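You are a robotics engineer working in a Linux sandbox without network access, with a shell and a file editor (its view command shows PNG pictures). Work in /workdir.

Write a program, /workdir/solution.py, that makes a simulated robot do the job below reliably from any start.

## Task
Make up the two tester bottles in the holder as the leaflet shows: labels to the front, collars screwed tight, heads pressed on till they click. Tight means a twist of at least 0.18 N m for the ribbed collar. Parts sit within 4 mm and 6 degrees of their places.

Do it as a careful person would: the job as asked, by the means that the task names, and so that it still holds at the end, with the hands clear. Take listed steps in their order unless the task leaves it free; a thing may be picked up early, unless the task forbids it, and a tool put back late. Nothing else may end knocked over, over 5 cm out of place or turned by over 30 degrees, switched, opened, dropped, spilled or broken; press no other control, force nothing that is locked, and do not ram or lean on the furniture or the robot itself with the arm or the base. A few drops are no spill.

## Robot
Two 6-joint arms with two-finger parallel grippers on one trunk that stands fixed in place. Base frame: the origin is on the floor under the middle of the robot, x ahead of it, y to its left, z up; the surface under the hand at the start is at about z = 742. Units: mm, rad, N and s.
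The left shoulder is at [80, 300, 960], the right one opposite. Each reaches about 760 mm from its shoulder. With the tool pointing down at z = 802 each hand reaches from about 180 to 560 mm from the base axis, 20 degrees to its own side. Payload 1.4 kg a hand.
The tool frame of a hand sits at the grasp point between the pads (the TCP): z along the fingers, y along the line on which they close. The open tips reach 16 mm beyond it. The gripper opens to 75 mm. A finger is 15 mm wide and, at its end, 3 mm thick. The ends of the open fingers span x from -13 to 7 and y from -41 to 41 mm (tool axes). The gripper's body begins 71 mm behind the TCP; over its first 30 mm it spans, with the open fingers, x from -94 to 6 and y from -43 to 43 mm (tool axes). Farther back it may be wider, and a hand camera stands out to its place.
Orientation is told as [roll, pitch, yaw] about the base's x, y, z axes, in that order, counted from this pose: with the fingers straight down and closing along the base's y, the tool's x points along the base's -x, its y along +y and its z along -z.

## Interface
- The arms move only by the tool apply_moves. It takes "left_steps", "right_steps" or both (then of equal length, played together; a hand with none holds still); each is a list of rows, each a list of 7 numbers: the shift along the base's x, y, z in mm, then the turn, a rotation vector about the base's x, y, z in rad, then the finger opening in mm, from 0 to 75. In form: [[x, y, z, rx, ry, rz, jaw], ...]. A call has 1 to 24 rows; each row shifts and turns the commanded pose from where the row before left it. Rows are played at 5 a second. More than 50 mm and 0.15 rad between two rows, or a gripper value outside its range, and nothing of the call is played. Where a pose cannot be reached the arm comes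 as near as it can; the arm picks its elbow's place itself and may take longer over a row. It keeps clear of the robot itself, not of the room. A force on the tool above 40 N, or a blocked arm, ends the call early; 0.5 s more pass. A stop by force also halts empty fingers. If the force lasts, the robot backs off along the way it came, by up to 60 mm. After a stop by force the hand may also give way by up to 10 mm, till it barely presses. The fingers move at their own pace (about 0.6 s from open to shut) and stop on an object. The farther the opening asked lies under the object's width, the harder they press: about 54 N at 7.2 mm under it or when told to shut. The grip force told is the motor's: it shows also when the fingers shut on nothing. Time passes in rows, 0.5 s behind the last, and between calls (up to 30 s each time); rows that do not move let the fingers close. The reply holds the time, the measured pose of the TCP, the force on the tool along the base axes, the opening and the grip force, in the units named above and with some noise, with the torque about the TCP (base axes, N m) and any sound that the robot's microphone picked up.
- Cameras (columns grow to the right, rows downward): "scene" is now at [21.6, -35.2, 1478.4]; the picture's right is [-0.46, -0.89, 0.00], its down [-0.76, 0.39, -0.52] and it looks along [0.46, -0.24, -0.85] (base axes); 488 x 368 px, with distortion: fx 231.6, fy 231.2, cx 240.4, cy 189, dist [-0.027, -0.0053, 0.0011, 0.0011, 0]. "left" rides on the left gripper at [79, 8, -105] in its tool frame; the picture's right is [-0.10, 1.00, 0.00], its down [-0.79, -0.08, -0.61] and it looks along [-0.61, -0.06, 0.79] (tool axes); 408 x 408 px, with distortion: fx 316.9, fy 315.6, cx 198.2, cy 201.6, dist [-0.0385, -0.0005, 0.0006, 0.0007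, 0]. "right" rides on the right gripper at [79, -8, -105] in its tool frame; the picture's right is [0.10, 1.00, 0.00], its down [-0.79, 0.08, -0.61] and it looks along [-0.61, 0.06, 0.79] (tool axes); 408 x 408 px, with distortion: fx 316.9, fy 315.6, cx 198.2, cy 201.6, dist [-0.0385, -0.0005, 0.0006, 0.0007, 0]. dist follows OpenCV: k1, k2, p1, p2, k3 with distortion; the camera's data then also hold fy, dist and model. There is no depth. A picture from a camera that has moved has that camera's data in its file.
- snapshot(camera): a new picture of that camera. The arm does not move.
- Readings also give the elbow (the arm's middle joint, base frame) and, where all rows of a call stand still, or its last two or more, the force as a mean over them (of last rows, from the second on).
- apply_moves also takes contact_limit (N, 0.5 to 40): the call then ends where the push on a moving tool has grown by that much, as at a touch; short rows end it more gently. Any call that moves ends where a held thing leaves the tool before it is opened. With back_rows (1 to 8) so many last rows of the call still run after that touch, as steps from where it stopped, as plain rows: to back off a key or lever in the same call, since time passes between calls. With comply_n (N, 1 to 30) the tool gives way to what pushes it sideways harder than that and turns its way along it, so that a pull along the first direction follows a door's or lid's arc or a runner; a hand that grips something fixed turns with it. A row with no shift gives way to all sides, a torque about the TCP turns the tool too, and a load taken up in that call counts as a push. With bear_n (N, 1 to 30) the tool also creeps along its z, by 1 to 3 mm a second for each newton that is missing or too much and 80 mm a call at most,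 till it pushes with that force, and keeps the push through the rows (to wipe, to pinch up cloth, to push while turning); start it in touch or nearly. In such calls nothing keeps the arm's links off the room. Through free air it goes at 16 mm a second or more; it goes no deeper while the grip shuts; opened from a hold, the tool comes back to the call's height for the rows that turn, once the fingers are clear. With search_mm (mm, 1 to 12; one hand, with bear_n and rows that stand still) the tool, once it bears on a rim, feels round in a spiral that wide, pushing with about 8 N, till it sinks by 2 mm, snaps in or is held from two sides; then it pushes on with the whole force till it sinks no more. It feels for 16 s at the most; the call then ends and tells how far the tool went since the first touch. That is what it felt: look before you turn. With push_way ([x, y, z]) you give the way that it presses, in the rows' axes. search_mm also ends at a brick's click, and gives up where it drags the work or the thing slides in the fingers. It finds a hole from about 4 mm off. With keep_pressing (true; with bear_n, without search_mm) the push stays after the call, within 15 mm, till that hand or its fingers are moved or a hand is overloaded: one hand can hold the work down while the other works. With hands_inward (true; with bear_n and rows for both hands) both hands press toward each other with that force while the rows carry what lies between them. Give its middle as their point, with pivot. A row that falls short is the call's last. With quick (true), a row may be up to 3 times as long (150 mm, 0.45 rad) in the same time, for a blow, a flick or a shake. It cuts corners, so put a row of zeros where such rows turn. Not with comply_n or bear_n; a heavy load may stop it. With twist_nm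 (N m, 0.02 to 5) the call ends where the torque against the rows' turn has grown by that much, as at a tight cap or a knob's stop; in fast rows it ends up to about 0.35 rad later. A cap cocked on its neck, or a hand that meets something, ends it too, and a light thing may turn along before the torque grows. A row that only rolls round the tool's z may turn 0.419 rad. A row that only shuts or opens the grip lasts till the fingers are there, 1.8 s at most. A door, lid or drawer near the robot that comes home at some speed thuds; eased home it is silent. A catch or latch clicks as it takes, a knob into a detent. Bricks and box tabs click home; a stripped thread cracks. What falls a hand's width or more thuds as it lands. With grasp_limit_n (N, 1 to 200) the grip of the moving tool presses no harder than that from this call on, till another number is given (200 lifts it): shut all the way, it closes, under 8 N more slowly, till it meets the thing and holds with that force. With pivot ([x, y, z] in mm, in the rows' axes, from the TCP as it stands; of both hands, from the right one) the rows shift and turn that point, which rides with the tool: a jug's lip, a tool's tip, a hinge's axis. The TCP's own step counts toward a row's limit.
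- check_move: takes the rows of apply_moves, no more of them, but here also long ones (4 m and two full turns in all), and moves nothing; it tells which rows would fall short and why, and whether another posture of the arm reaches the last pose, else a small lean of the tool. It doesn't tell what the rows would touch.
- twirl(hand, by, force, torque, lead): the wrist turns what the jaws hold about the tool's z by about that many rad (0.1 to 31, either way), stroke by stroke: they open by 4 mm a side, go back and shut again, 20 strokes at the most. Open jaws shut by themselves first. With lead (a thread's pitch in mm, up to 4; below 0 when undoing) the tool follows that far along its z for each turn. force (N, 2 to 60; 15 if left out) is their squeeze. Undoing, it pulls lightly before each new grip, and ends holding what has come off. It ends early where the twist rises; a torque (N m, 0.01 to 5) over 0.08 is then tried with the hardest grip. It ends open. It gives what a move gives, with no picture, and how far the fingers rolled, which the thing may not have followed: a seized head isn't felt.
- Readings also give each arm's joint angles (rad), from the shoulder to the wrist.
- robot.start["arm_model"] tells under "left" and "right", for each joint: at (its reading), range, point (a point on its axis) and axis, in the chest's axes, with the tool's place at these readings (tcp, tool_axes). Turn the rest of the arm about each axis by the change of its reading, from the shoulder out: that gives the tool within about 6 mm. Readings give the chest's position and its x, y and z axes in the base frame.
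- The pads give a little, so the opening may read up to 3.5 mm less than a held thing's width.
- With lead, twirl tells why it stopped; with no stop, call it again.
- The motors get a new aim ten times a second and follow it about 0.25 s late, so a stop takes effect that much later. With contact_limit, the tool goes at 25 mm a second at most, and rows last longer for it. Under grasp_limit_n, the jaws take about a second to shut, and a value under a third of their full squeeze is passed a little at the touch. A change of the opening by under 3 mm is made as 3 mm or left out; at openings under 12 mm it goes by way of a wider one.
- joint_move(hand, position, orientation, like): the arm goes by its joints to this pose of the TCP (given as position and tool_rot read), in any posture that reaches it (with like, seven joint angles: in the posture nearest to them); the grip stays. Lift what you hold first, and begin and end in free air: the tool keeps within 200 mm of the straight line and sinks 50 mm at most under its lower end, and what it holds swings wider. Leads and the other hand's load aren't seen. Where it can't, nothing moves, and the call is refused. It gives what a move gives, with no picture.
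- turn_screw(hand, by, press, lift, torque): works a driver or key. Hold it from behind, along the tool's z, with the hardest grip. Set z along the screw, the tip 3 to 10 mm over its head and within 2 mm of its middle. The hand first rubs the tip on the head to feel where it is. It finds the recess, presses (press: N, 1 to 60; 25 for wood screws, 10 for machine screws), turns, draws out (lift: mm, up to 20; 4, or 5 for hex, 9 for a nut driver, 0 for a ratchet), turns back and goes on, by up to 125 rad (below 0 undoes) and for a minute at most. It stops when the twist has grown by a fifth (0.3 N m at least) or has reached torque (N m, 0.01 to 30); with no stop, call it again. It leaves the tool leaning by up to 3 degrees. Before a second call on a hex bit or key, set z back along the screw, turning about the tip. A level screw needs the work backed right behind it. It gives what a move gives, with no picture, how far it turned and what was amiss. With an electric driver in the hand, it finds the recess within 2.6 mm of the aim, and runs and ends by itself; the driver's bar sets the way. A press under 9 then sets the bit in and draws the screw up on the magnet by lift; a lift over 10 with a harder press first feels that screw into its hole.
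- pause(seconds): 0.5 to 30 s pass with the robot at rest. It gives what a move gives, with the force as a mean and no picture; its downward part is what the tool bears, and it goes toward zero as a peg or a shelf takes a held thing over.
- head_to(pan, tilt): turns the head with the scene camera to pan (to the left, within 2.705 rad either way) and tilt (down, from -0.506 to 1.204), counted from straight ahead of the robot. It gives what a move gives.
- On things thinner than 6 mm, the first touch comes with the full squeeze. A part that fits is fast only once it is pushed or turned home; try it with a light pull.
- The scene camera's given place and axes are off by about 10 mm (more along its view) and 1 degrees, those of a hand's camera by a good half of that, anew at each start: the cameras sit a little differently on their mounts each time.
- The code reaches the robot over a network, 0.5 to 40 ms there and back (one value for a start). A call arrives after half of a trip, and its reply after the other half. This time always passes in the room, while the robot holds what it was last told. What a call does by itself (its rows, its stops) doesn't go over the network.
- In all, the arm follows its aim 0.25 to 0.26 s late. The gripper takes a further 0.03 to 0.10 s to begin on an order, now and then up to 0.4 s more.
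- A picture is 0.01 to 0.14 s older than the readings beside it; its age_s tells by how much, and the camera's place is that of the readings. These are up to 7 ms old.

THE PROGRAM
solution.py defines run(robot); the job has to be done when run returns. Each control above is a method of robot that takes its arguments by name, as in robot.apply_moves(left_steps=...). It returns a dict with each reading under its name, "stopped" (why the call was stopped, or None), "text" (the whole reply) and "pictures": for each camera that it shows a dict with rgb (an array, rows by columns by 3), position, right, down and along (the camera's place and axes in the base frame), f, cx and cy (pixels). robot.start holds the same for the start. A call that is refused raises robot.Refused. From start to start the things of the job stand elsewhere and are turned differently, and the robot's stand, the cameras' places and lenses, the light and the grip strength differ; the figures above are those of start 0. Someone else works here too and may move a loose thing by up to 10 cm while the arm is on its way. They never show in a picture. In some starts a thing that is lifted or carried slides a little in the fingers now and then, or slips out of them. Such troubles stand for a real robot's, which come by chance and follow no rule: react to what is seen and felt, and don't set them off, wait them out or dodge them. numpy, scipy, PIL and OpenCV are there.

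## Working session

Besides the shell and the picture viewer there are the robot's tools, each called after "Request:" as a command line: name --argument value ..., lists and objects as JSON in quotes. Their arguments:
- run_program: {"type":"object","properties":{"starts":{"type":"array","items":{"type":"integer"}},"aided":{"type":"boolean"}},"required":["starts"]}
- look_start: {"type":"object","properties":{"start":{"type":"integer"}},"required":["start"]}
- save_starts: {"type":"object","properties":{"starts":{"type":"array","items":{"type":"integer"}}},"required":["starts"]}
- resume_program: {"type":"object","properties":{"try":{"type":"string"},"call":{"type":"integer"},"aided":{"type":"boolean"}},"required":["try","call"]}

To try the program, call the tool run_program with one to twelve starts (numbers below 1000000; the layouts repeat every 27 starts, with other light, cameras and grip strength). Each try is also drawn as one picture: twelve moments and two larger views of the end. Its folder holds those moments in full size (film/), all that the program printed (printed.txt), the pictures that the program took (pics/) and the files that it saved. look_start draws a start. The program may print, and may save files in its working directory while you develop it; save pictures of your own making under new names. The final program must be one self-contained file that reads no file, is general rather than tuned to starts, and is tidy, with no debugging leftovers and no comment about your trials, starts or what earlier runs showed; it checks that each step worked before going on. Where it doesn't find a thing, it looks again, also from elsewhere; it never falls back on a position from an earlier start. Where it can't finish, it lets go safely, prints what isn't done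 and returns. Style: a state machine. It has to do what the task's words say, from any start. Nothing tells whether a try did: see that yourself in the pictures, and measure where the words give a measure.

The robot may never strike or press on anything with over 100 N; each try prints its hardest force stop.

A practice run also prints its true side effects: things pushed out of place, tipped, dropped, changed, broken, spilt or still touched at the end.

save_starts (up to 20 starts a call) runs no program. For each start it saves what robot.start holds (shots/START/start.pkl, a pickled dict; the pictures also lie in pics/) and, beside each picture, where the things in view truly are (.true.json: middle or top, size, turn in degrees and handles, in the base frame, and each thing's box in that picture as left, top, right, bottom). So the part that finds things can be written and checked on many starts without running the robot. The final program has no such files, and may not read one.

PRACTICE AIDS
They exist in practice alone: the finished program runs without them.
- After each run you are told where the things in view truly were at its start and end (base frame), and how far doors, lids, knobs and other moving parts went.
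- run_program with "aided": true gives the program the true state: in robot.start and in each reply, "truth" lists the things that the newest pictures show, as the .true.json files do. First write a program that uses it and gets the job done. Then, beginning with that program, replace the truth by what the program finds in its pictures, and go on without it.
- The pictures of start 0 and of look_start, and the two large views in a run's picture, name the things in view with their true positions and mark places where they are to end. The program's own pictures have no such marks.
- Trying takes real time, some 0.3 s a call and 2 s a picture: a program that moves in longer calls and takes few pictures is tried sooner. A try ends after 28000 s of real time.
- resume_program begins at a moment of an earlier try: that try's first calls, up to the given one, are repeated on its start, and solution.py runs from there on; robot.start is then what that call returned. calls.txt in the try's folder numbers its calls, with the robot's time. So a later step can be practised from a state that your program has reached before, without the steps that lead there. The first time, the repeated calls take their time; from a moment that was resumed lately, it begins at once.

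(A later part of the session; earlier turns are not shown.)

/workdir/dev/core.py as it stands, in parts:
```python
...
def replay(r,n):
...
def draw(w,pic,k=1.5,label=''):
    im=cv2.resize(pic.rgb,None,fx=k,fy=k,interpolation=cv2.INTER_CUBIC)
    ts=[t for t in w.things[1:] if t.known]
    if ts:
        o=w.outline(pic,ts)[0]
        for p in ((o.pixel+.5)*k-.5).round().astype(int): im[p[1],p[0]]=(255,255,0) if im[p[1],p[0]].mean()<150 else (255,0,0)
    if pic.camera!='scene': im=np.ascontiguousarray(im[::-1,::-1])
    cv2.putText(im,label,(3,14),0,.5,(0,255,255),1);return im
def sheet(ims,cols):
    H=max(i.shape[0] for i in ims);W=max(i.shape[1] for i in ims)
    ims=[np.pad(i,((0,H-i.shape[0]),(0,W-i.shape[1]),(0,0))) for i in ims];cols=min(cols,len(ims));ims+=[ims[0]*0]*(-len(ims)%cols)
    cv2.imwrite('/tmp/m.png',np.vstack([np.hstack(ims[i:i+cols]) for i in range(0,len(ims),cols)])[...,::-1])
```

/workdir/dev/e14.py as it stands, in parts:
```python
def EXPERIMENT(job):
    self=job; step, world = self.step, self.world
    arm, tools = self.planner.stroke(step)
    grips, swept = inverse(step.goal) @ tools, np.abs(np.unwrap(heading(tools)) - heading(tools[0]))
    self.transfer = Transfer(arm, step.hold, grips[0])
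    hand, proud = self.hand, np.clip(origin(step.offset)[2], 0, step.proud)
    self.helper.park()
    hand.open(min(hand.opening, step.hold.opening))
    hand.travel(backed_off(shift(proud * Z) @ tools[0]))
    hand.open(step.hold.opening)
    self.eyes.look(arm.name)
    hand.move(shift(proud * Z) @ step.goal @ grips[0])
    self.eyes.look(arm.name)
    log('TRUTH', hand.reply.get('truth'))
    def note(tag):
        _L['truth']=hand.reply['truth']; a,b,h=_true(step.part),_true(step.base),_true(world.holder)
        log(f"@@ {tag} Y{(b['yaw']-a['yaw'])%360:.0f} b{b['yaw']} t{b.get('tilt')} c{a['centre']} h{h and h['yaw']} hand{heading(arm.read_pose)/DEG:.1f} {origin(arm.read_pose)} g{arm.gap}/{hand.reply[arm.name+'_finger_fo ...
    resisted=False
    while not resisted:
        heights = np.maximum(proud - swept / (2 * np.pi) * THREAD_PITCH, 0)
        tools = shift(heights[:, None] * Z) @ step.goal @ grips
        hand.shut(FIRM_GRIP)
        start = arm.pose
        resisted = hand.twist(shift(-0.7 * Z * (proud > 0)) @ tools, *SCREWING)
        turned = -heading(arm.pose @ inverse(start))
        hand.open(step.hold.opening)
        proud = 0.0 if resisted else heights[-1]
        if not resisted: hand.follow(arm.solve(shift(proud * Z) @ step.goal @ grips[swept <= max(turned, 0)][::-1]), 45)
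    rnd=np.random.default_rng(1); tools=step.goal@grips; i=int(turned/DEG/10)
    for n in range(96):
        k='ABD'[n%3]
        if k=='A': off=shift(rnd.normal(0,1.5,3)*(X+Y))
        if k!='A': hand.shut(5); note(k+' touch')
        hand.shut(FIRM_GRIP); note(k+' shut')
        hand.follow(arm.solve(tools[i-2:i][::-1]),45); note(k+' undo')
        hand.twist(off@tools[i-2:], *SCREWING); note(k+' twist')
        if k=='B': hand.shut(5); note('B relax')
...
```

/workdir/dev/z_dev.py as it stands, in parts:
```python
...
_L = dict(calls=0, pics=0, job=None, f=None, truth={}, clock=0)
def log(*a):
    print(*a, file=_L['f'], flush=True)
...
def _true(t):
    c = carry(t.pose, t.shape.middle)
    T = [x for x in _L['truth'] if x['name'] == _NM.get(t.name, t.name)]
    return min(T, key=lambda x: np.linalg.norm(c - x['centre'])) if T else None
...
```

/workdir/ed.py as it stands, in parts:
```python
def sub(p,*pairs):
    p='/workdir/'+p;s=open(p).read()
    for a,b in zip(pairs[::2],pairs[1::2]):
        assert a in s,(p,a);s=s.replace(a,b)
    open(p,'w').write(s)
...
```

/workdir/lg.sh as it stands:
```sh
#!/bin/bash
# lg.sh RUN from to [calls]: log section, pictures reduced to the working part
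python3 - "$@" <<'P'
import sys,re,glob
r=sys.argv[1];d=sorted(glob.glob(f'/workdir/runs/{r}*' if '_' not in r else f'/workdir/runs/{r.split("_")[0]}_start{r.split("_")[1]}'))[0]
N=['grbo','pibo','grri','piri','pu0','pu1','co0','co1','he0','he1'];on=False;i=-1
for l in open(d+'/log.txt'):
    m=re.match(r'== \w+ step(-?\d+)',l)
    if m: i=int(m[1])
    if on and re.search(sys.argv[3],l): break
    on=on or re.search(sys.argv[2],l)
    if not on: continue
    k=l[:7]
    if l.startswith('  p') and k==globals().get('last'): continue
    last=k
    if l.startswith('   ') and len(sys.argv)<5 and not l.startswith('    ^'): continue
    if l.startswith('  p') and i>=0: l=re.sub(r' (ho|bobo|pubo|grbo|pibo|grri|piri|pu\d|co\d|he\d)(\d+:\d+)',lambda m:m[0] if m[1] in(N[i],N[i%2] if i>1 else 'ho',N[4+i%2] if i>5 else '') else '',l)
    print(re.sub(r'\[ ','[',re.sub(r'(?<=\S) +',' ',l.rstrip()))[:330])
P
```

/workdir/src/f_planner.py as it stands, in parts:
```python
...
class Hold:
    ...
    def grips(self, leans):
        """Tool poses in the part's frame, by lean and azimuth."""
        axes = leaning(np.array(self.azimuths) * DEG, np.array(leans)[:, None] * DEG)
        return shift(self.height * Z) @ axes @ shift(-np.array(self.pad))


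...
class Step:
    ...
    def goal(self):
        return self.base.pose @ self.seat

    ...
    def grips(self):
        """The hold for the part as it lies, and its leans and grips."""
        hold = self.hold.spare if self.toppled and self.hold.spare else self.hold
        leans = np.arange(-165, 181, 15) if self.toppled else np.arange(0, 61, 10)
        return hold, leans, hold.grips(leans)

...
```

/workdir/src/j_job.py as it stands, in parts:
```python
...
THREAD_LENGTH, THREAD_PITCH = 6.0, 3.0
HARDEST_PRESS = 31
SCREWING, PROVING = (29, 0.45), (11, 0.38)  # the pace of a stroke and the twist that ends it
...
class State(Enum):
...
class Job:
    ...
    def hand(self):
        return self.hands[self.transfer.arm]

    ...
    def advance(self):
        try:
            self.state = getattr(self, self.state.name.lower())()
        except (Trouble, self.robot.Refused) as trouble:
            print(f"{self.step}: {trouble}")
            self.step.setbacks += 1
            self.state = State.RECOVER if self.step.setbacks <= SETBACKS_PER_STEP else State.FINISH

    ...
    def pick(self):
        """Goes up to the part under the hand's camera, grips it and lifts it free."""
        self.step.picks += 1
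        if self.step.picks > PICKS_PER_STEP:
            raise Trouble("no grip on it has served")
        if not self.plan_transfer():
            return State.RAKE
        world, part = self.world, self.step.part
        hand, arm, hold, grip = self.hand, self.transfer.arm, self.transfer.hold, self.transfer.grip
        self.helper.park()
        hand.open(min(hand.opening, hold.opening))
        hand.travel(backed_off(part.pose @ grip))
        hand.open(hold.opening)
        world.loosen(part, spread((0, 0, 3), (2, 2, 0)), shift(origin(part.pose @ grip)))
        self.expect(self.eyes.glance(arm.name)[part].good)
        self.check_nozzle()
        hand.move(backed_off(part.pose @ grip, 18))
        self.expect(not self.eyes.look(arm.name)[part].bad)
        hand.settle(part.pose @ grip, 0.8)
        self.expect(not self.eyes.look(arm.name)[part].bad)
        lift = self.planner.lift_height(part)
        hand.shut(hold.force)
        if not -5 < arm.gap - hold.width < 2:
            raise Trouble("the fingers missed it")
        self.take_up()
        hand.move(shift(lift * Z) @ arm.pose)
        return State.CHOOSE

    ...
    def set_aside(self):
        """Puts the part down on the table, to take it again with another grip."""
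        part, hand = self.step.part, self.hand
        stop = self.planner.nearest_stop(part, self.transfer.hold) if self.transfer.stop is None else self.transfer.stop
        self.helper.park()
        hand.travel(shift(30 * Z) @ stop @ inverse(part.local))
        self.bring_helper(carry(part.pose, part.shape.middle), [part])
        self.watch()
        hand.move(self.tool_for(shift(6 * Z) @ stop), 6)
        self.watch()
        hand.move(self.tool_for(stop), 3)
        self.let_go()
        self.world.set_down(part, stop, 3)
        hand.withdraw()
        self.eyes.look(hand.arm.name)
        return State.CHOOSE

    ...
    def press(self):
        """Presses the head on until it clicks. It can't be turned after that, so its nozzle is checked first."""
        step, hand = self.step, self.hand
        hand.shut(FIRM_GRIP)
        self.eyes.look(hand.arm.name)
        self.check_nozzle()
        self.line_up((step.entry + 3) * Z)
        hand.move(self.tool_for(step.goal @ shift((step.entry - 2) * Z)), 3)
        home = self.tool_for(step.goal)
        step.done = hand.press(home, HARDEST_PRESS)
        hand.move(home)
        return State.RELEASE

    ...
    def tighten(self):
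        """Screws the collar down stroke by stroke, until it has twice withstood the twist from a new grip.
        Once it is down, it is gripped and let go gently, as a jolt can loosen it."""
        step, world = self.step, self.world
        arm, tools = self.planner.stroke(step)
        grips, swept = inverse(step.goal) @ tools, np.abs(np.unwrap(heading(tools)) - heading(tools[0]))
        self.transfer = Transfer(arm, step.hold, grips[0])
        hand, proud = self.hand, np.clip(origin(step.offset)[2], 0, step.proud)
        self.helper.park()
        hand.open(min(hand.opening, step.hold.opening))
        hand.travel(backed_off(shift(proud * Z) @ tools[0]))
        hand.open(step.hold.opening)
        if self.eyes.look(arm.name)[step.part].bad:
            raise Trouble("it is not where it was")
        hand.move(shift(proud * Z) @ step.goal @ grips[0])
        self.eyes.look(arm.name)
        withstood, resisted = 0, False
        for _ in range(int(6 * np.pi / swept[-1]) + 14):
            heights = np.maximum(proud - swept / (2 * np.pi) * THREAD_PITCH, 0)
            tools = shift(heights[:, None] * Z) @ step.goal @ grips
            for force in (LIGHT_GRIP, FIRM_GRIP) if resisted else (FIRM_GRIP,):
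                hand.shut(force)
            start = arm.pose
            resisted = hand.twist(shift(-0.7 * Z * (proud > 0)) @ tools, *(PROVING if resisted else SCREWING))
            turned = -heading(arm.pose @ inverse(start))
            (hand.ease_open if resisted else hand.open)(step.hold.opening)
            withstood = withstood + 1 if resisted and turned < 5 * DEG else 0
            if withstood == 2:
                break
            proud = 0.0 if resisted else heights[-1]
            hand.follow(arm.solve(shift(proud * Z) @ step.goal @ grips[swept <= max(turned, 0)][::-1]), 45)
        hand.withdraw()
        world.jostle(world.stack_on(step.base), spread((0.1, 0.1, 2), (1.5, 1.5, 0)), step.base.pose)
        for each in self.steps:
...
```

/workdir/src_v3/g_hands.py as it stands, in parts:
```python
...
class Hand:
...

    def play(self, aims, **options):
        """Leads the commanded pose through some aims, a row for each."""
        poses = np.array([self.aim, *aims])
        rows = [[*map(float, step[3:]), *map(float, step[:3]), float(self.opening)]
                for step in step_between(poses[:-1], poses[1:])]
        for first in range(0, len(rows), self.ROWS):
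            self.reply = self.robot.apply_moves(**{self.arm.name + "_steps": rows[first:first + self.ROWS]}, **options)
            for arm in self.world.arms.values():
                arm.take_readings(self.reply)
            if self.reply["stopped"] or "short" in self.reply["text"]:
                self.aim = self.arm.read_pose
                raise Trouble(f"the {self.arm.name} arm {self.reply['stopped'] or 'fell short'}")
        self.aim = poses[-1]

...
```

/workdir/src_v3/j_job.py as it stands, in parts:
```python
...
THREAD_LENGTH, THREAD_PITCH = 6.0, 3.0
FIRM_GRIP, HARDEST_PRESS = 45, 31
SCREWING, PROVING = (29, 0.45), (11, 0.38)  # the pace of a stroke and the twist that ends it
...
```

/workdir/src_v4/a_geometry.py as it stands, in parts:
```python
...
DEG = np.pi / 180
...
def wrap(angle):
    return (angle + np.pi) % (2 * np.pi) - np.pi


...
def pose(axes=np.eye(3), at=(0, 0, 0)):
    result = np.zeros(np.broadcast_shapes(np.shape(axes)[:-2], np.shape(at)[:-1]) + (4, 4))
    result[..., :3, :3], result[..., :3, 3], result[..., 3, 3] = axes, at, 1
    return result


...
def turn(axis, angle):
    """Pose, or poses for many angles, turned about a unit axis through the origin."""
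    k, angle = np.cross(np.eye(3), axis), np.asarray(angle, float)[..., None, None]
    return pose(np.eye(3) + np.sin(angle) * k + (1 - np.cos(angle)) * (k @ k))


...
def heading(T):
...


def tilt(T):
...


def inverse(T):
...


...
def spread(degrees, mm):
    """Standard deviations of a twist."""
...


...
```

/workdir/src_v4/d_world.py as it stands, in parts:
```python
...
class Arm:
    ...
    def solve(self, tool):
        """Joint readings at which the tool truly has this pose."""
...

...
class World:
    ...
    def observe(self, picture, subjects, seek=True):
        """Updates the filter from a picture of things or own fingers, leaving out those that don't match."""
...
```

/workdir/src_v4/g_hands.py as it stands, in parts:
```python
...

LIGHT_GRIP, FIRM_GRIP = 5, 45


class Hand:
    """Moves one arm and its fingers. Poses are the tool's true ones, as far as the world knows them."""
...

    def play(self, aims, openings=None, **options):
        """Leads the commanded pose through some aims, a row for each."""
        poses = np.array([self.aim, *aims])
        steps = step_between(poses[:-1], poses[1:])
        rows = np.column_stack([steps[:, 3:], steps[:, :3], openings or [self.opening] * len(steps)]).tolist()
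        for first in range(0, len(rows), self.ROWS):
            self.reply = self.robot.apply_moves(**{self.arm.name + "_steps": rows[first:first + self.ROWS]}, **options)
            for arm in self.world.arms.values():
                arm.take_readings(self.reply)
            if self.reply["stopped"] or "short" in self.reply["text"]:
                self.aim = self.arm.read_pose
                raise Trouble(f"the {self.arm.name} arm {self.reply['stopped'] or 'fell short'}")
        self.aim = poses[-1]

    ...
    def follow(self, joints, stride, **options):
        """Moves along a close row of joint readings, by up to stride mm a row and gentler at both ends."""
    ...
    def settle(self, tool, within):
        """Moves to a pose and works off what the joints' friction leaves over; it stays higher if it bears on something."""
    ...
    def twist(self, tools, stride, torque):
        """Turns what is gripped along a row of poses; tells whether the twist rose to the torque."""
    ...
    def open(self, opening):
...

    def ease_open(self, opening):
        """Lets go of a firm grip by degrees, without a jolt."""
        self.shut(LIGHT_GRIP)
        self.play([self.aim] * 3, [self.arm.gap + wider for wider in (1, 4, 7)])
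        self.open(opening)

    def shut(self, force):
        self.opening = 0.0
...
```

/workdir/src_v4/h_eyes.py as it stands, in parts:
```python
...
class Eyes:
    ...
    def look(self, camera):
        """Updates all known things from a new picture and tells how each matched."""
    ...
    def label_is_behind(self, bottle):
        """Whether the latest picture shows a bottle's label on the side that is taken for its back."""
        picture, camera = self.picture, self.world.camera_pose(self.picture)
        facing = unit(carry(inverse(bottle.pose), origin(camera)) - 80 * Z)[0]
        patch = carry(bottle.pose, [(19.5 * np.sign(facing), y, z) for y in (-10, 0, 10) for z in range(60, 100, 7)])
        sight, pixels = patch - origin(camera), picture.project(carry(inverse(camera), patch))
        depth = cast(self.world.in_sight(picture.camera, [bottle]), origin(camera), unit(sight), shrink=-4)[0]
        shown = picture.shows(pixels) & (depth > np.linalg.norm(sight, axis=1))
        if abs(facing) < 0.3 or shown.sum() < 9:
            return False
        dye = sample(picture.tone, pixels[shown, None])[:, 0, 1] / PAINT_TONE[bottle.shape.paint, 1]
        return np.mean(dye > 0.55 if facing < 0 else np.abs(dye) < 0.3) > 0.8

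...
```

View /tmp/m.png

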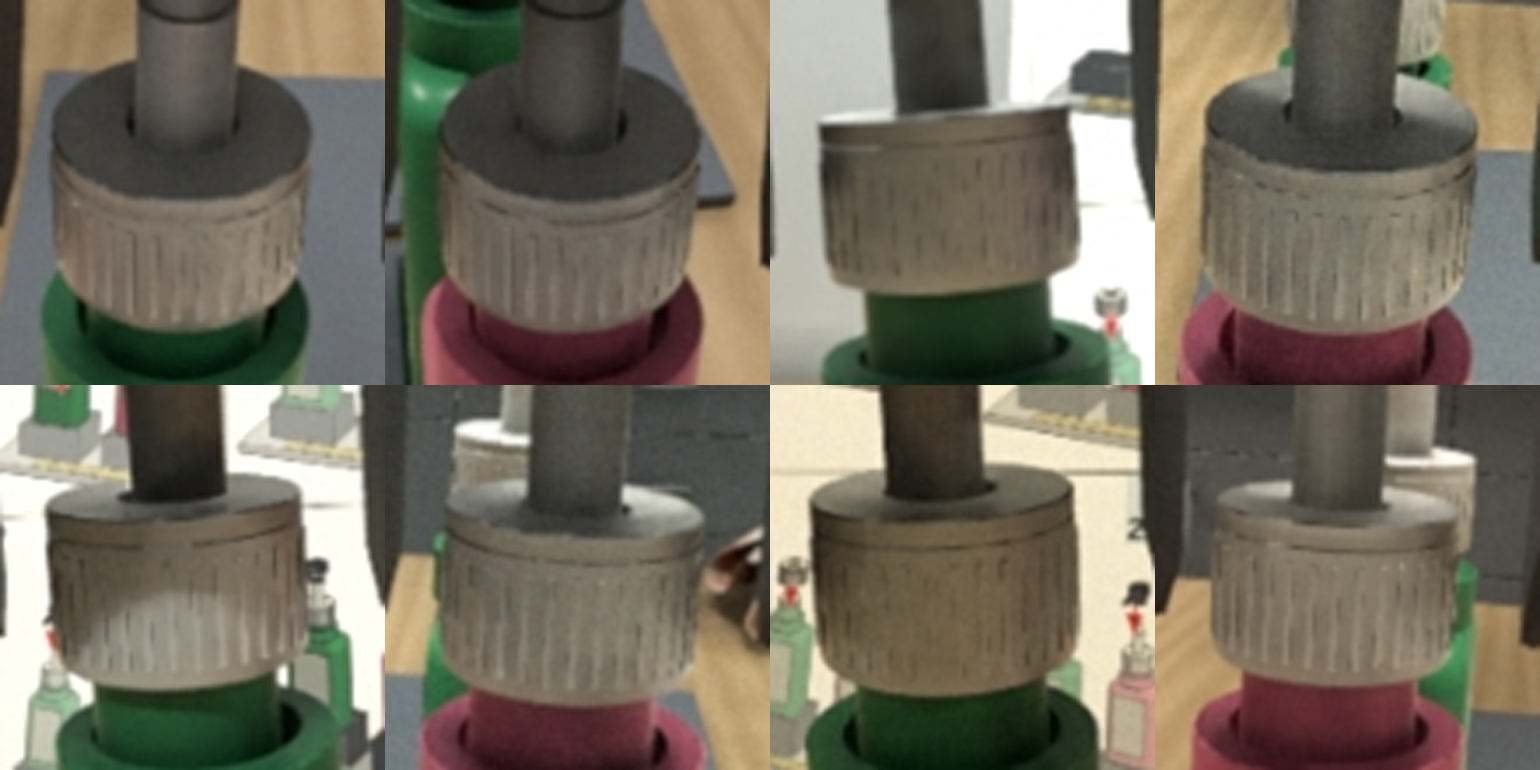

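```bash
cd /workdir/dev && python3 - <<'E'
from core import *
ims=[]
for n in (18,30,31):
    job,pic=replay('032_52',n); w=job.world; w.observe(pic,[t for t in w.things[1:] if t.known]); ims.append(draw(w,pic,1.5,str(n)))
sheet(ims,3)
for n in (6,11,18,21,25,26,35,60,120):
    job,pic=replay('032_52',n); w=job.world
    print(n,*[f"{a.name[0]} z{(w.state[a.zeros]/DEG).round(1)} f{(w.state[a.footing]/spread(1,1)).round(1)}" for a in w.arms.values()])
E
cd ..; ./lg.sh 032_52 'CARRY step4' 'CHOOSE' | cut -c1-130 | head -12
```

```text
6 l z[0. 0. 0. 0. 0. 0.] f[0. 0. 0. 0. 0. 0.] r z[0. 0. 0. 0. 0. 0.] f[0. 0. 0. 0. 0. 0.]
11 l z[-0.5 -0.2  0.4 -0.5 -1.1  0.5] f[-0.1 -0.8  0.1 -0.1 -1.5  1. ] r z[0. 0. 0. 0. 0. 0.] f[0. 0. 0. 0. 0. 0.]
18 l z[-0.4  0.1  0.2 -0.5 -1.1  0.5] f[-0.1 -0.9  0.1  1.4  0.2  0.3] r z[ 0.   0.1 -0.4  0.5 -0.2  0.2] f[-0.2 -0.8  0.   2.3 -3.2 -1.3]
21 l z[-0.2  0.2  0.3 -0.5 -1.1  0.7] f[-0.1 -0.9  0.   3.3  1.7  0.6] r z[-0.   0.1 -0.4  0.5 -0.2  0.2] f[-0.1 -0.9  0.   2.6 -3.2 -1.8]
25 l z[-0.1  0.2 -0.   0.  -1.2  0.8] f[-0.1 -1.  -0.   4.3  2.8 -1. ] r z[-0.1  0.1 -0.4  0.5 -0.2  0.2] f[-0.1 -0.9  0.   3.  -2.6 -1.3]
26 l z[-0.1  0.2  0.3 -0.4 -1.1  0.7] f[-0.1 -0.9 -0.   6.1  3.6  0.2] r z[-0.2  0.4 -0.9  0.9 -0.2  0.1] f[-0.1 -0.9  0.   3.3 -1.  -3.1]
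35 l z[-0.1 -0.1  0.7 -1.  -1.   0.6] f[-0.2 -0.7 -0.   9.   4.6  0.8] r z[-0.2  0.5 -1.   1.  -0.2  0.1] f[-0.  -1.   0.   4.7  0.4 -5.4]
60 l z[-0.1 -0.1  0.5 -0.8 -1.2  0.7] f[-0.1 -0.8 -0.2 12.5  6.3 -2.6] r z[-0.4  0.6 -0.7  0.7 -0.3  0.1] f[-0.1 -0.9 -0.   6.9  1.9 -6.6]
120 l z[-0.2  0.3 -0.1 -0.5 -1.2  0.7] f[-0.1 -0.9 -0.2 11.9  5.8 -5.9] r z[-0.4  0.6 -0.6  0.5 -0.3 -0.1] f[-0.1 -0.8 -0.1  7.9  2.1 -7.1]
== CARRY step4 pump call217 cpu57
  p96 l grbo273:88 pu069:99 seat[2.2 1.9 165.1] ax[-0.4 -0.5] btilt0.0 inhand[-1.3 0.1 6.5] a[-49.7 -0. ] T[10.8 1. -4.6]/1 T[10.9
  p97 r pu0200:80 seat[2.3 3.2 165.5] ax[-0.6 -0.9] btilt0.1 inhand[-1.6 0.1 6.3] a[-49.5 -0.3] T[10.7 1.5 -4.2]/1 T[11. -0.2 -5.7
  p98 l grbo273:87 pu069:99 seat[1.7 2.6 165.2] ax[-0.3 -0.7] btilt0.0 inhand[-1.7 0.1 6.4] a[-49.7 -0.3] T[10.6 1.3 -4.5]/1 T[11.
== INSERT step4 pump call223 cpu58
  p99 r pu0200:80 seat[0.1 0.1 153.2] ax[-0. -0.2] btilt0.1 inhand[-1.7 0.1 6.4] a[-49.5 -0.3] T[11.5 1.5 -3.6] T[11. -0.2 -5.7]
  p100 l grbo273:87 pu081:99 seat[-1.1 -0.8 152.5] ax[0.4 0.2] btilt0.0 inhand[-1.7 0.1 6.5] a[-49.7 -0.3] T[11.1 1.2 -4.4] T[11.1
  p101 r pu0200:79 seat[0.8 -0.4 153.1] ax[-0.2 -0.1] btilt0.1 inhand[-1.7 0.1 6.5] a[-49.5 -0.4] T[10.9 2.2 -3.8] T[11.1 -0.2 -5.
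  p102 l grbo273:87 pu081:98 seat[-0. -1.2 152.8] ax[0.1 0.2] btilt0.0 inhand[-1.7 0.1 6.5] a[-49.7 -0.3] T[10.7 1.9 -4.1] T[11.1 
  p103 r pu0200:80 seat[1.5 0.5 154.1] ax[-0.5 -0.5] btilt0.1 inhand[-1.7 0.1 6.5] a[-49.5 -0.4] T[11.3 1.5 -3.8] T[11.1 -0.3 -5.9
  p104 l grbo273:88 pu079:99 seat[0.5 -0.4 153.7] ax[-0.1 -0.1] btilt0.0 inhand[-1.8 0.1 6.6] a[-49.7 -0.4] T[10.9 1.1 -4.2] T[11.
  p105 r pu0200:82 seat[2.8 -0.1 144.5] ax[-0.7 -0.2] btilt0.0 inhand[-1.8 0.1 6.6] a[-49.5 -0.3] T[11.1 2.3 -4.5]/1 T[11.2 -0.3 -
```

View /tmp/m.png

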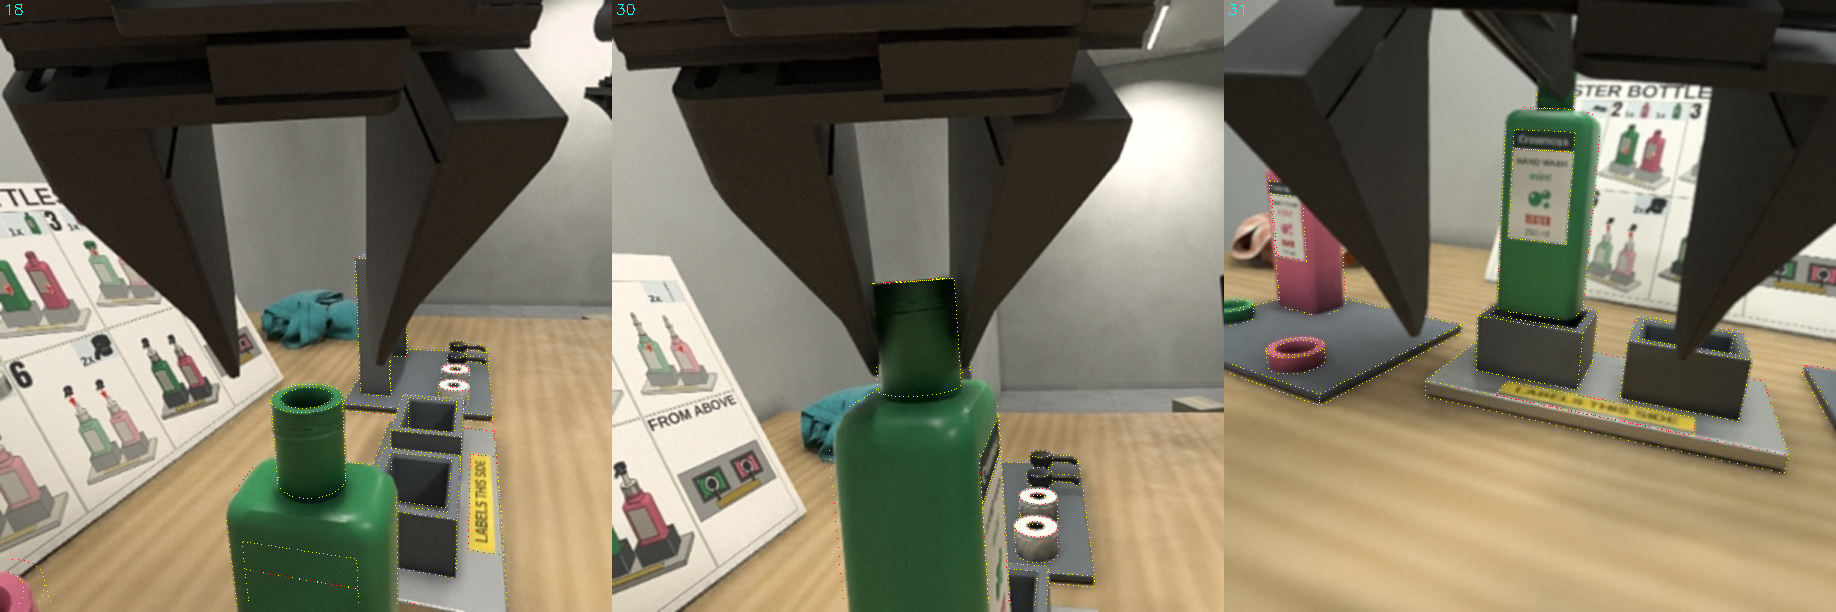

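```bash
cd /workdir && python3 - <<'E'
from ed import *
sub('src/h_eyes.py','range(60, 100, 7)','range(60, 111, 5)')
sub('src/g_hands.py','''    def ease_open(self, opening):
        """Lets go of a firm grip by degrees, without a jolt."""
        self.shut(LIGHT_GRIP)
        self.play([self.aim] * 3, [self.arm.gap + wider for wider in (1, 4, 7)])
        self.open(opening)

''','','''
LIGHT_GRIP, FIRM_GRIP = 5, 45

''','','def play(self, aims, openings=None, **options)','def play(self, aims, **options)','openings or [self.opening]','[self.opening]')
sub('src/j_job.py','HARDEST_PRESS = 31','FIRM_GRIP, HARDEST_PRESS = 45, 31','''            for force in (LIGHT_GRIP, FIRM_GRIP) if resisted else (FIRM_GRIP,):
                hand.shut(force)
''','''            hand.shut(FIRM_GRIP)
''','(hand.ease_open if resisted else hand.open)(','hand.open(','''grip.
        Once it is down, it is gripped and let go gently, as a jolt can loosen it."""''','''grip."""''')
s=open('dev/e14.py').read()
s=s.replace('''    self=job; step''','''    rnd=np.random.default_rng(int(abs(job.robot.start['left_position'][2])*10))
    job.steps=[job.steps[i] for i in ([0,1,2,4,6] if rnd.random()<.5 else [0,1,3,5,7])]
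    while job.state not in (State.TIGHTEN,State.DONE): job.advance()
    self=job; step''').replace("    log('TRUTH', hand.reply.get('truth'))\n","    log('LEAN',arm.name,180-tilt(tools[0])/DEG)\n")
s=s[:s.index('    rnd=np.random.default_rng(1);')]+'''    def Ynow():
        _L['truth']=hand.reply['truth']; return _true(step.base)['yaw']-_true(step.part)['yaw']
    def at(a): return step.goal@turn(Z,-np.asarray(a)*DEG)@grips[0]
    last=swept[-1]/DEG; a=turned/DEG
    for n in range(64):
        k=rnd.choice(list('ACWT')); b=rnd.uniform(20,last-45)
        hand.follow(arm.solve(at(np.linspace(a,b,8))),45)
        centred=rnd.random()<.5
        if centred: self.eyes.look(arm.name); hand.settle(at(b),0.4)
        note(f'{k}{int(centred)} back')
        start=arm.pose; rest=inverse(step.goal)@start
        hand.shut(FIRM_GRIP); note(k+' shut')
        if n<44 and wrap((Ynow()-Y0)*DEG)/DEG>5:
            hand.follow(arm.solve(at(np.linspace(b,b-20,4)[1:])),45); note(k+' undo'); b-=20
        hand.twist(at(np.linspace(b,last,8)), *(PROVING if n%3 else SCREWING)); note(k+' twist')
        a=-heading(arm.pose@inverse(at(0)))/DEG
        if k=='C': hand.settle(step.goal@turn(Z,heading(arm.pose@inverse(start)))@rest,0.4); note('C centre')
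        if k=='T':
            hand.opening=step.hold.opening; hand.follow(arm.solve(at(a+np.linspace(1,3,3))),45); a+=3
        if k=='W': hand.open(75); note('W open'); hand.open(step.hold.opening)
        else: hand.open(step.hold.opening); note(k+' open')
'''
s=s.replace('''        hand.open(step.hold.opening)
        proud = 0.0''','''        _L['truth']=hand.reply['truth']; Y0=_true(step.base)['yaw']-_true(step.part)['yaw']; log('Y0',Y0%360)
        hand.open(step.hold.opening)
        proud = 0.0''')
open('dev/e15.py','w').write(s)
E
./mk.sh dev/e15.py; head -8 src/g_hands.py; sed -n 1,8p dev/e15.py
```

```text
# --------------------------------------------------------------------------------------- moving

class Hand:
    """Moves one arm and its fingers. Poses are the tool's true ones, as far as the world knows them."""
    ROWS = 24
    PARKED = 50 * DEG
    GIVE_PER_NM = 1 / np.array([80, 80, 80, 10, 10, 10]) + Arm.SAG_PER_NM

def EXPERIMENT(job):
    rnd=np.random.default_rng(int(abs(job.robot.start['left_position'][2])*10))
    job.steps=[job.steps[i] for i in ([0,1,2,4,6] if rnd.random()<.5 else [0,1,3,5,7])]
    while job.state not in (State.TIGHTEN,State.DONE): job.advance()
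    self=job; step, world = self.step, self.world
    arm, tools = self.planner.stroke(step)
    grips, swept = inverse(step.goal) @ tools, np.abs(np.unwrap(heading(tools)) - heading(tools[0]))
    self.transfer = Transfer(arm, step.hold, grips[0])
```

Request:
run_program --starts '[20,22,25,26,13,1,18,15]' --aided true

```text
start 20: the program ran to its end; ended at 1020 s after 778 calls; force stops 0; side effects: none; picture: runs/033_start20/film.png
truly, at the start (base frame, mm): green bottle middle [544.0, 141.0, 828.0], turned -131.0 degrees; green neck ring middle [455.0, 270.0, 754.0], turned -120.0 degrees; pump middle [477.0, -270.0, 853.0], turned -100.0 degrees; pink bottle middle [575.0, 247.0, 828.0], turned -159.0 degrees; pink neck ring middle [429.0, 165.0, 754.0], turned -174.0 degrees; pump middle [465.0, -339.0, 853.0], turned -100.0 degrees; ribbed collar middle [398.0, -212.0, 758.0], turned -100.0 degrees; pump head middle [367.0, -310.0, 759.0], turned -100.0 degrees; ribbed collar middle [389.0, -263.0, 758.0], turned -100.0 degrees; pump head middle [358.0, -360.0, 759.0], turned -100.0 degrees; pump board middle [424.0, -296.0, 824.0], turned -100.0 degrees; bottle board middle [513.0, 209.0, 744.0], turned -97.0 degrees; bottle holder middle [440.0, -40.0, 766.0], turned -100.0 degrees
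truly, at the end (base frame, mm): green bottle middle [453.0, 8.0, 832.0], turned -100.0 degrees; green neck ring middle [455.0, 270.0, 754.0], turned -120.0 degrees; pump middle [477.0, -270.0, 853.0], turned -100.0 degrees; pink bottle middle [436.0, -90.0, 832.0], turned -100.0 degrees; pink neck ring middle [436.0, -91.0, 886.0], turned 149.0 degrees; pump middle [436.0, -90.0, 857.0], turned -47.0 degrees; ribbed collar middle [398.0, -212.0, 758.0], turned -100.0 degrees; pump head middle [367.0, -310.0, 759.0], turned -100.0 degrees; ribbed collar middle [436.0, -90.0, 907.0], turned -114.0 degrees; pump head middle [358.0, -360.0, 759.0], turned -100.0 degrees; bottle holder middle [440.0, -40.0, 766.0], turned -100.0 degrees; pump board middle [424.0, -296.0, 824.0], turned -100.0 degrees; tester leaflet middle [757.0, -30.0, 873.0], turned -90.0 degrees; bottle board middle [513.0, 209.0, 744.0], turned -97.0 degrees
collar for the pink bottle: it is not where it was

start 22: the program ran to its end; ended at 1070 s after 810 calls; force stops 0; side effects: none; picture: runs/033_start22/film.png
truly, at the start (base frame, mm): green bottle middle [564.0, 50.0, 830.0], turned 164.0 degrees; green neck ring middle [482.0, 172.0, 754.0], turned 70.0 degrees; pump middle [500.0, -355.0, 855.0], turned -103.0 degrees; pink bottle middle [587.0, 137.0, 830.0], turned 137.0 degrees; pink neck ring middle [480.0, 114.0, 756.0], turned 163.0 degrees; pump middle [485.0, -423.0, 855.0], turned -103.0 degrees; ribbed collar middle [426.0, -260.0, 758.0], turned -138.0 degrees; pump head middle [389.0, -390.0, 761.0], turned -103.0 degrees; ribbed collar middle [412.0, -344.0, 760.0], turned -103.0 degrees; pump head middle [378.0, -439.0, 761.0], turned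 -103.0 degrees; pump board middle [446.0, -378.0, 826.0], turned -103.0 degrees; bottle holder middle [473.0, -123.0, 768.0], turned -103.0 degrees; bottle board middle [556.0, 109.0, 746.0], turned -103.0 degrees
truly, at the end (base frame, mm): green bottle middle [488.0, -75.0, 834.0], turned -103.0 degrees; green neck ring middle [482.0, 172.0, 754.0], turned 70.0 degrees; pump middle [500.0, -355.0, 855.0], turned -103.0 degrees; pink bottle middle [466.0, -173.0, 834.0], turned -102.0 degrees; pink neck ring middle [466.0, -172.0, 888.0], turned 114.0 degrees; pump middle [466.0, -173.0, 859.0], turned -66.0 degrees; ribbed collar middle [426.0, -260.0, 758.0], turned -138.0 degrees; pump head middle [389.0, -390.0, 761.0], turned -103.0 degrees; ribbed collar middle [466.0, -173.0, 909.0], turned -53.0 degrees; pump head middle [378.0, -439.0, 761.0], turned -103.0 degrees; bottle holder middle [473.0, -123.0, 768.0], turned -103.0 degrees; pump board middle [446.0, -378.0, 826.0], turned -103.0 degrees; tester leaflet middle [772.0, -221.0, 875.0], turned -115.0 degrees; bottle board middle [556.0, 109.0, 746.0], turned -103.0 degrees
green bottle for the holder: it is not where it was

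start 25: the program ran to its end; ended at 990 s after 745 calls; force stops 0; side effects: none; picture: runs/033_start25/film.png
truly, at the start (base frame, mm): green bottle middle [534.0, 226.0, 832.0], turned 3.0 degrees; green neck ring middle [501.0, 359.0, 758.0], turned 104.0 degrees; pump middle [594.0, -184.0, 856.0], turned -89.0 degrees; pink bottle middle [560.0, 326.0, 832.0], turned -97.0 degrees; pink neck ring middle [454.0, 241.0, 758.0], turned 26.0 degrees; pump middle [595.0, -254.0, 856.0], turned -89.0 degrees; ribbed collar middle [505.0, -142.0, 762.0], turned -89.0 degrees; pump head middle [494.0, -244.0, 763.0], turned -89.0 degrees; ribbed collar middle [506.0, -194.0, 762.0], turned -89.0 degrees; pump head middle [494.0, -294.0, 763.0], turned -89.0 degrees; pump board middle [546.0, -219.0, 828.0], turned -89.0 degrees; bottle holder middle [513.0, 35.0, 770.0], turned -89.0 degrees; teal t-shirt middle [769.0, -425.0, 771.0], its own corners (two of the hem, then the upper outer ends) [[832.0, -443.0, 745.0], [803.0, -356.0, 745.0], [772.0, -329.0, 745.0], [814.0, -507.0, 745.0]], the middle of its top edge [669.0, -406.0, 745.0], 20% lying open; bottle board middle [514.0, 281.0, 748.0], turned -97.0 degrees
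truly, at the end (base frame, mm): green bottle middle [516.0, 85.0, 836.0], turned -90.0 degrees; green neck ring middle [501.0, 359.0, 758.0], turned 104.0 degrees; pump middle [594.0, -184.0, 856.0], turned -89.0 degrees; pink bottle middle [518.0, -15.0, 836.0], turned -91.0 degrees; pink neck ring middle [520.0, -15.0, 890.0], turned -55.0 degrees; pump middle [519.0, -15.0, 860.0], turned 145.0 degrees; ribbed collar middle [505.0, -142.0, 762.0], turned -89.0 degrees; pump head middle [494.0, -244.0, 763.0], turned -89.0 degrees; ribbed collar middle [518.0, -15.0, 911.0], turned -111.0 degrees; pump head middle [494.0, -294.0, 763.0], turned -89.0 degrees; bottle holder middle [513.0, 35.0, 770.0], turned -89.0 degrees; pump board middle [546.0, -219.0, 828.0], turned -89.0 degrees; tester leaflet middle [839.0, 19.0, 876.0], turned -95.0 degrees; bottle board middle [514.0, 281.0, 748.0], turned -97.0 degrees

start 26: the program ran to its end; ended at 995 s after 784 calls; force stops 0; side effects: none; picture: runs/033_start26/film.png
truly, at the start (base frame, mm): green bottle middle [552.0, 47.0, 838.0], turned -104.0 degrees; green neck ring middle [444.0, 165.0, 760.0], turned 83.0 degrees; pump middle [459.0, -357.0, 862.0], turned -104.0 degrees; pink bottle middle [581.0, 157.0, 838.0], turned -33.0 degrees; pink neck ring middle [458.0, 94.0, 764.0], turned -171.0 degrees; pump middle [442.0, -425.0, 862.0], turned -104.0 degrees; ribbed collar middle [369.0, -274.0, 768.0], turned 1.0 degrees; pump head middle [346.0, -390.0, 769.0], turned -104.0 degrees; ribbed collar middle [371.0, -345.0, 768.0], turned -104.0 degrees; pump head middle [332.0, -460.0, 769.0], turned 61.0 degrees; bottle board middle [525.0, 105.0, 754.0], turned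 -104.0 degrees; pump board middle [404.0, -380.0, 834.0], turned -104.0 degrees; teal t-shirt middle [566.0, -636.0, 777.0], its own corners (two of the hem, then the upper outer ends) [[623.0, -669.0, 751.0], [616.0, -577.0, 751.0], [594.0, -544.0, 751.0], [589.0, -727.0, 751.0]], the middle of its top edge [475.0, -591.0, 751.0], 20% lying open; orange towel middle [776.0, 259.0, 776.0], its own corners [[793.0, 132.0, 751.0], [735.0, 278.0, 753.0], [826.0, 288.0, 787.0], [792.0, 175.0, 792.0]], 17% lying open; bottle holder middle [437.0, -125.0, 776.0], turned -104.0 degrees
truly, at the end (base frame, mm): green bottle middle [454.0, -78.0, 842.0], turned -104.0 degrees; green neck ring middle [455.0, -78.0, 896.0], turned 59.0 degrees; pump middle [454.0, -78.0, 866.0], turned -70.0 degrees; pink bottle middle [429.0, -175.0, 842.0], turned -104.0 degrees; pink neck ring middle [458.0, 94.0, 764.0], turned -171.0 degrees; pump middle [442.0, -425.0, 862.0], turned -104.0 degrees; ribbed collar middle [369.0, -274.0, 768.0], turned 1.0 degrees; pump head middle [346.0, -390.0, 769.0], turned -104.0 degrees; ribbed collar middle [454.0, -78.0, 916.0], turned -59.0 degrees; pump head middle [332.0, -460.0, 769.0], turned 61.0 degrees; bottle holder middle [437.0, -125.0, 776.0], turned -104.0 degrees; bottle board middle [525.0, 105.0, 754.0], turned -104.0 degrees; pump board middle [404.0, -380.0, 834.0], turned -104.0 degrees; tester leaflet middle [781.0, -169.0, 882.0], turned -108.0 degrees; teal t-shirt middle [566.0, -636.0, 777.0], its own corners (two of the hem, then the upper outer ends) [[623.0, -669.0, 751.0], [616.0, -577.0, 751.0], [594.0, -544.0, 751.0], [589.0, -727.0, 751.0]], the middle of its top edge [475.0, -591.0, 751.0], 20% lying open

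start 13: the program ran to its end; ended at 929 s after 715 calls; force stops 0; side effects: none; picture: runs/033_start13/film.png
truly, at the start (base frame, mm): green bottle middle [458.0, 222.0, 821.0], turned -84.0 degrees; green neck ring middle [366.0, 328.0, 747.0], turned -39.0 degrees; pump middle [549.0, -179.0, 846.0], turned -80.0 degrees; pink bottle middle [463.0, 307.0, 821.0], turned -81.0 degrees; pink neck ring middle [388.0, 254.0, 747.0], turned -21.0 degrees; pump middle [562.0, -248.0, 846.0], turned -80.0 degrees; ribbed collar middle [455.0, -152.0, 751.0], turned -80.0 degrees; pump head middle [460.0, -255.0, 752.0], turned -80.0 degrees; ribbed collar middle [464.0, -204.0, 751.0], turned -80.0 degrees; pump head middle [469.0, -304.0, 752.0], turned -80.0 degrees; bottle holder middle [433.0, 24.0, 759.0], turned -80.0 degrees; bottle board middle [413.0, 268.0, 737.0], turned -84.0 degrees; pump board middle [508.0, -222.0, 817.0], turned -80.0 degrees
truly, at the end (base frame, mm): green bottle middle [430.0, 74.0, 825.0], turned -79.0 degrees; green neck ring middle [430.0, 73.0, 879.0], turned -87.0 degrees; pump middle [430.0, 74.0, 850.0], turned -48.0 degrees; pink bottle middle [447.0, -25.0, 825.0], turned -81.0 degrees; pink neck ring middle [388.0, 254.0, 747.0], turned -21.0 degrees; pump middle [562.0, -248.0, 846.0], turned -80.0 degrees; ribbed collar middle [455.0, -152.0, 751.0], turned -80.0 degrees; pump head middle [460.0, -255.0, 752.0], turned -80.0 degrees; ribbed collar middle [430.0, 74.0, 900.0], turned -129.0 degrees; pump head middle [469.0, -304.0, 752.0], turned -80.0 degrees; bottle holder middle [433.0, 24.0, 759.0], turned -80.0 degrees; bottle board middle [413.0, 268.0, 737.0], turned -84.0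 degrees; tester leaflet middle [731.0, 143.0, 865.0], turned -81.0 degrees; pump board middle [508.0, -222.0, 817.0], turned -80.0 degrees

start 1: the program ran to its end; ended at 960 s after 781 calls; force stops 0; side effects: none; picture: runs/033_start1/film.png
truly, at the start (base frame, mm): green bottle middle [578.0, 166.0, 835.0], turned -107.0 degrees; green neck ring middle [472.0, 256.0, 759.0], turned -87.0 degrees; pump middle [498.0, -234.0, 860.0], turned -102.0 degrees; pink bottle middle [608.0, 261.0, 835.0], turned -107.0 degrees; pink neck ring middle [524.0, 217.0, 761.0], turned 19.0 degrees; pump middle [483.0, -303.0, 860.0], turned -102.0 degrees; ribbed collar middle [426.0, -142.0, 763.0], turned -21.0 degrees; pump head middle [387.0, -271.0, 766.0], turned -102.0 degrees; ribbed collar middle [410.0, -225.0, 765.0], turned -102.0 degrees; pump head middle [376.0, -320.0, 766.0], turned -102.0 degrees; bottle board middle [555.0, 225.0, 751.0], turned -107.0 degrees; pump board middle [443.0, -259.0, 831.0], turned -102.0 degrees; bottle holder middle [467.0, -3.0, 773.0], turned -102.0 degrees
truly, at the end (base frame, mm): green bottle middle [483.0, 45.0, 839.0], turned -102.0 degrees; green neck ring middle [483.0, 44.0, 893.0], turned -116.0 degrees; pump middle [483.0, 45.0, 864.0], turned -76.0 degrees; pink bottle middle [461.0, -53.0, 839.0], turned -103.0 degrees; pink neck ring middle [524.0, 217.0, 761.0], turned 19.0 degrees; pump middle [483.0, -303.0, 860.0], turned -102.0 degrees; ribbed collar middle [483.0, 45.0, 914.0], turned -86.0 degrees; pump head middle [387.0, -271.0, 766.0], turned -102.0 degrees; ribbed collar middle [410.0, -225.0, 765.0], turned -102.0 degrees; pump head middle [376.0, -320.0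, 766.0], turned -102.0 degrees; bottle holder middle [467.0, -3.0, 773.0], turned -102.0 degrees; bottle board middle [555.0, 225.0, 751.0], turned -107.0 degrees; tester leaflet middle [786.0, -36.0, 880.0], turned -106.0 degrees; pump board middle [443.0, -259.0, 831.0], turned -102.0 degrees

start 18: the program ran to its end; ended at 987 s after 779 calls; force stops 0; side effects: none; picture: runs/033_start18/film.png
truly, at the start (base frame, mm): green bottle middle [599.0, 212.0, 834.0], turned -95.0 degrees; green neck ring middle [530.0, 351.0, 760.0], turned 97.0 degrees; pump middle [587.0, -204.0, 859.0], turned -93.0 degrees; pink bottle middle [607.0, 312.0, 834.0], turned -95.0 degrees; pink neck ring middle [534.0, 198.0, 760.0], turned 57.0 degrees; pump middle [583.0, -274.0, 859.0], turned -93.0 degrees; ribbed collar middle [487.0, -122.0, 762.0], turned -7.0 degrees; pump head middle [483.0, -257.0, 765.0], turned -93.0 degrees; ribbed collar middle [481.0, -189.0, 764.0], turned -179.0 degrees; pump head middle [480.0, -307.0, 765.0], turned -93.0 degrees; pump board middle [537.0, -236.0, 830.0], turned -93.0 degrees; bottle board middle [563.0, 265.0, 750.0], turned -95.0 degrees; bottle holder middle [521.0, 20.0, 772.0], turned -93.0 degrees; teal t-shirt middle [745.0, -457.0, 774.0], its own corners (two of the hem, then the upper outer ends) [[807.0, -478.0, 748.0], [783.0, -390.0, 748.0], [755.0, -361.0, 747.0], [785.0, -541.0, 747.0]], the middle of its top edge [647.0, -430.0, 748.0], 20% lying open; orange towel middle [781.0, 462.0, 773.0], its own corners [[822.0, 341.0, 748.0], [737.0, 473.0, 750.0], [825.0, 500.0, 784.0], [812.0, 382.0, 789.0]], 17% lying open
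truly, at the end (base frame, mm): green bottle middle [524.0, 71.0, 838.0], turned -92.0 degrees; green neck ring middle [525.0, 71.0, 892.0], turned 52.0 degrees; pump middle [524.0, 71.0, 863.0], turned -52.0 degrees; pink bottle middle [521.0, -30.0, 838.0], turned -91.0 degrees; pink neck ring middle [534.0, 198.0, 760.0], turned 57.0 degrees; pump middle [583.0, -274.0, 859.0], turned -93.0 degrees; ribbed collar middle [487.0, -122.0, 762.0], turned -7.0 degrees; pump head middle [483.0, -257.0, 765.0], turned -93.0 degrees; ribbed collar middle [524.0, 71.0, 913.0], turned 132.0 degrees; pump head middle [480.0, -307.0, 765.0], turned -93.0 degrees; bottle holder middle [518.0, 21.0, 772.0], turned -91.0 degrees; bottle board middle [563.0, 265.0, 750.0], turned -95.0 degrees; tester leaflet middle [842.0, 95.0, 879.0], turned -92.0 degrees; pump board middle [537.0, -236.0, 830.0], turned -93.0 degrees

start 15: the program ran to its end; ended at 1042 s after 792 calls; force stops 0; side effects: none; picture: runs/033_start15/film.png
truly, at the start (base frame, mm): green bottle middle [589.0, 53.0, 834.0], turned -103.0 degrees; green neck ring middle [466.0, 172.0, 752.0], turned 56.0 degrees; pump middle [555.0, -351.0, 859.0], turned -96.0 degrees; pink bottle middle [598.0, 170.0, 834.0], turned -151.0 degrees; pink neck ring middle [504.0, 112.0, 760.0], turned -24.0 degrees; pump middle [548.0, -421.0, 859.0], turned -96.0 degrees; ribbed collar middle [461.0, -274.0, 764.0], turned -168.0 degrees; pump head middle [449.0, -400.0, 765.0], turned -96.0 degrees; ribbed collar middle [467.0, -351.0, 764.0], turned -96.0 degrees; pump head middle [444.0, -449.0, 765.0], turned -96.0 degrees; pump board middle [504.0, -381.0, 830.0], turned -96.0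 degrees; bottle board middle [561.0, 110.0, 750.0], turned -103.0 degrees
truly, at the end (base frame, mm): green bottle middle [509.0, -75.0, 838.0], turned -95.0 degrees; green neck ring middle [509.0, -74.0, 892.0], turned 16.0 degrees; pump middle [509.0, -75.0, 863.0], turned -4.0 degrees; pink bottle middle [500.0, -175.0, 838.0], turned -96.0 degrees; pink neck ring middle [504.0, 112.0, 760.0], turned -24.0 degrees; pump middle [548.0, -421.0, 859.0], turned -96.0 degrees; ribbed collar middle [509.0, -75.0, 913.0], turned 133.0 degrees; pump head middle [449.0, -400.0, 765.0], turned -96.0 degrees; ribbed collar middle [467.0, -351.0, 764.0], turned -96.0 degrees; pump head middle [444.0, -449.0, 765.0], turned -96.0 degrees; bottle holder middle [499.0, -124.0, 772.0], turned -96.0 degrees; bottle board middle [561.0, 110.0, 750.0], turned -103.0 degrees; pump board middle [504.0, -381.0, 830.0], turned -96.0 degrees; tester leaflet middle [800.0, -255.0, 879.0], turned -87.0 degrees
pink bottle for the holder: it has turned in the fingers
```

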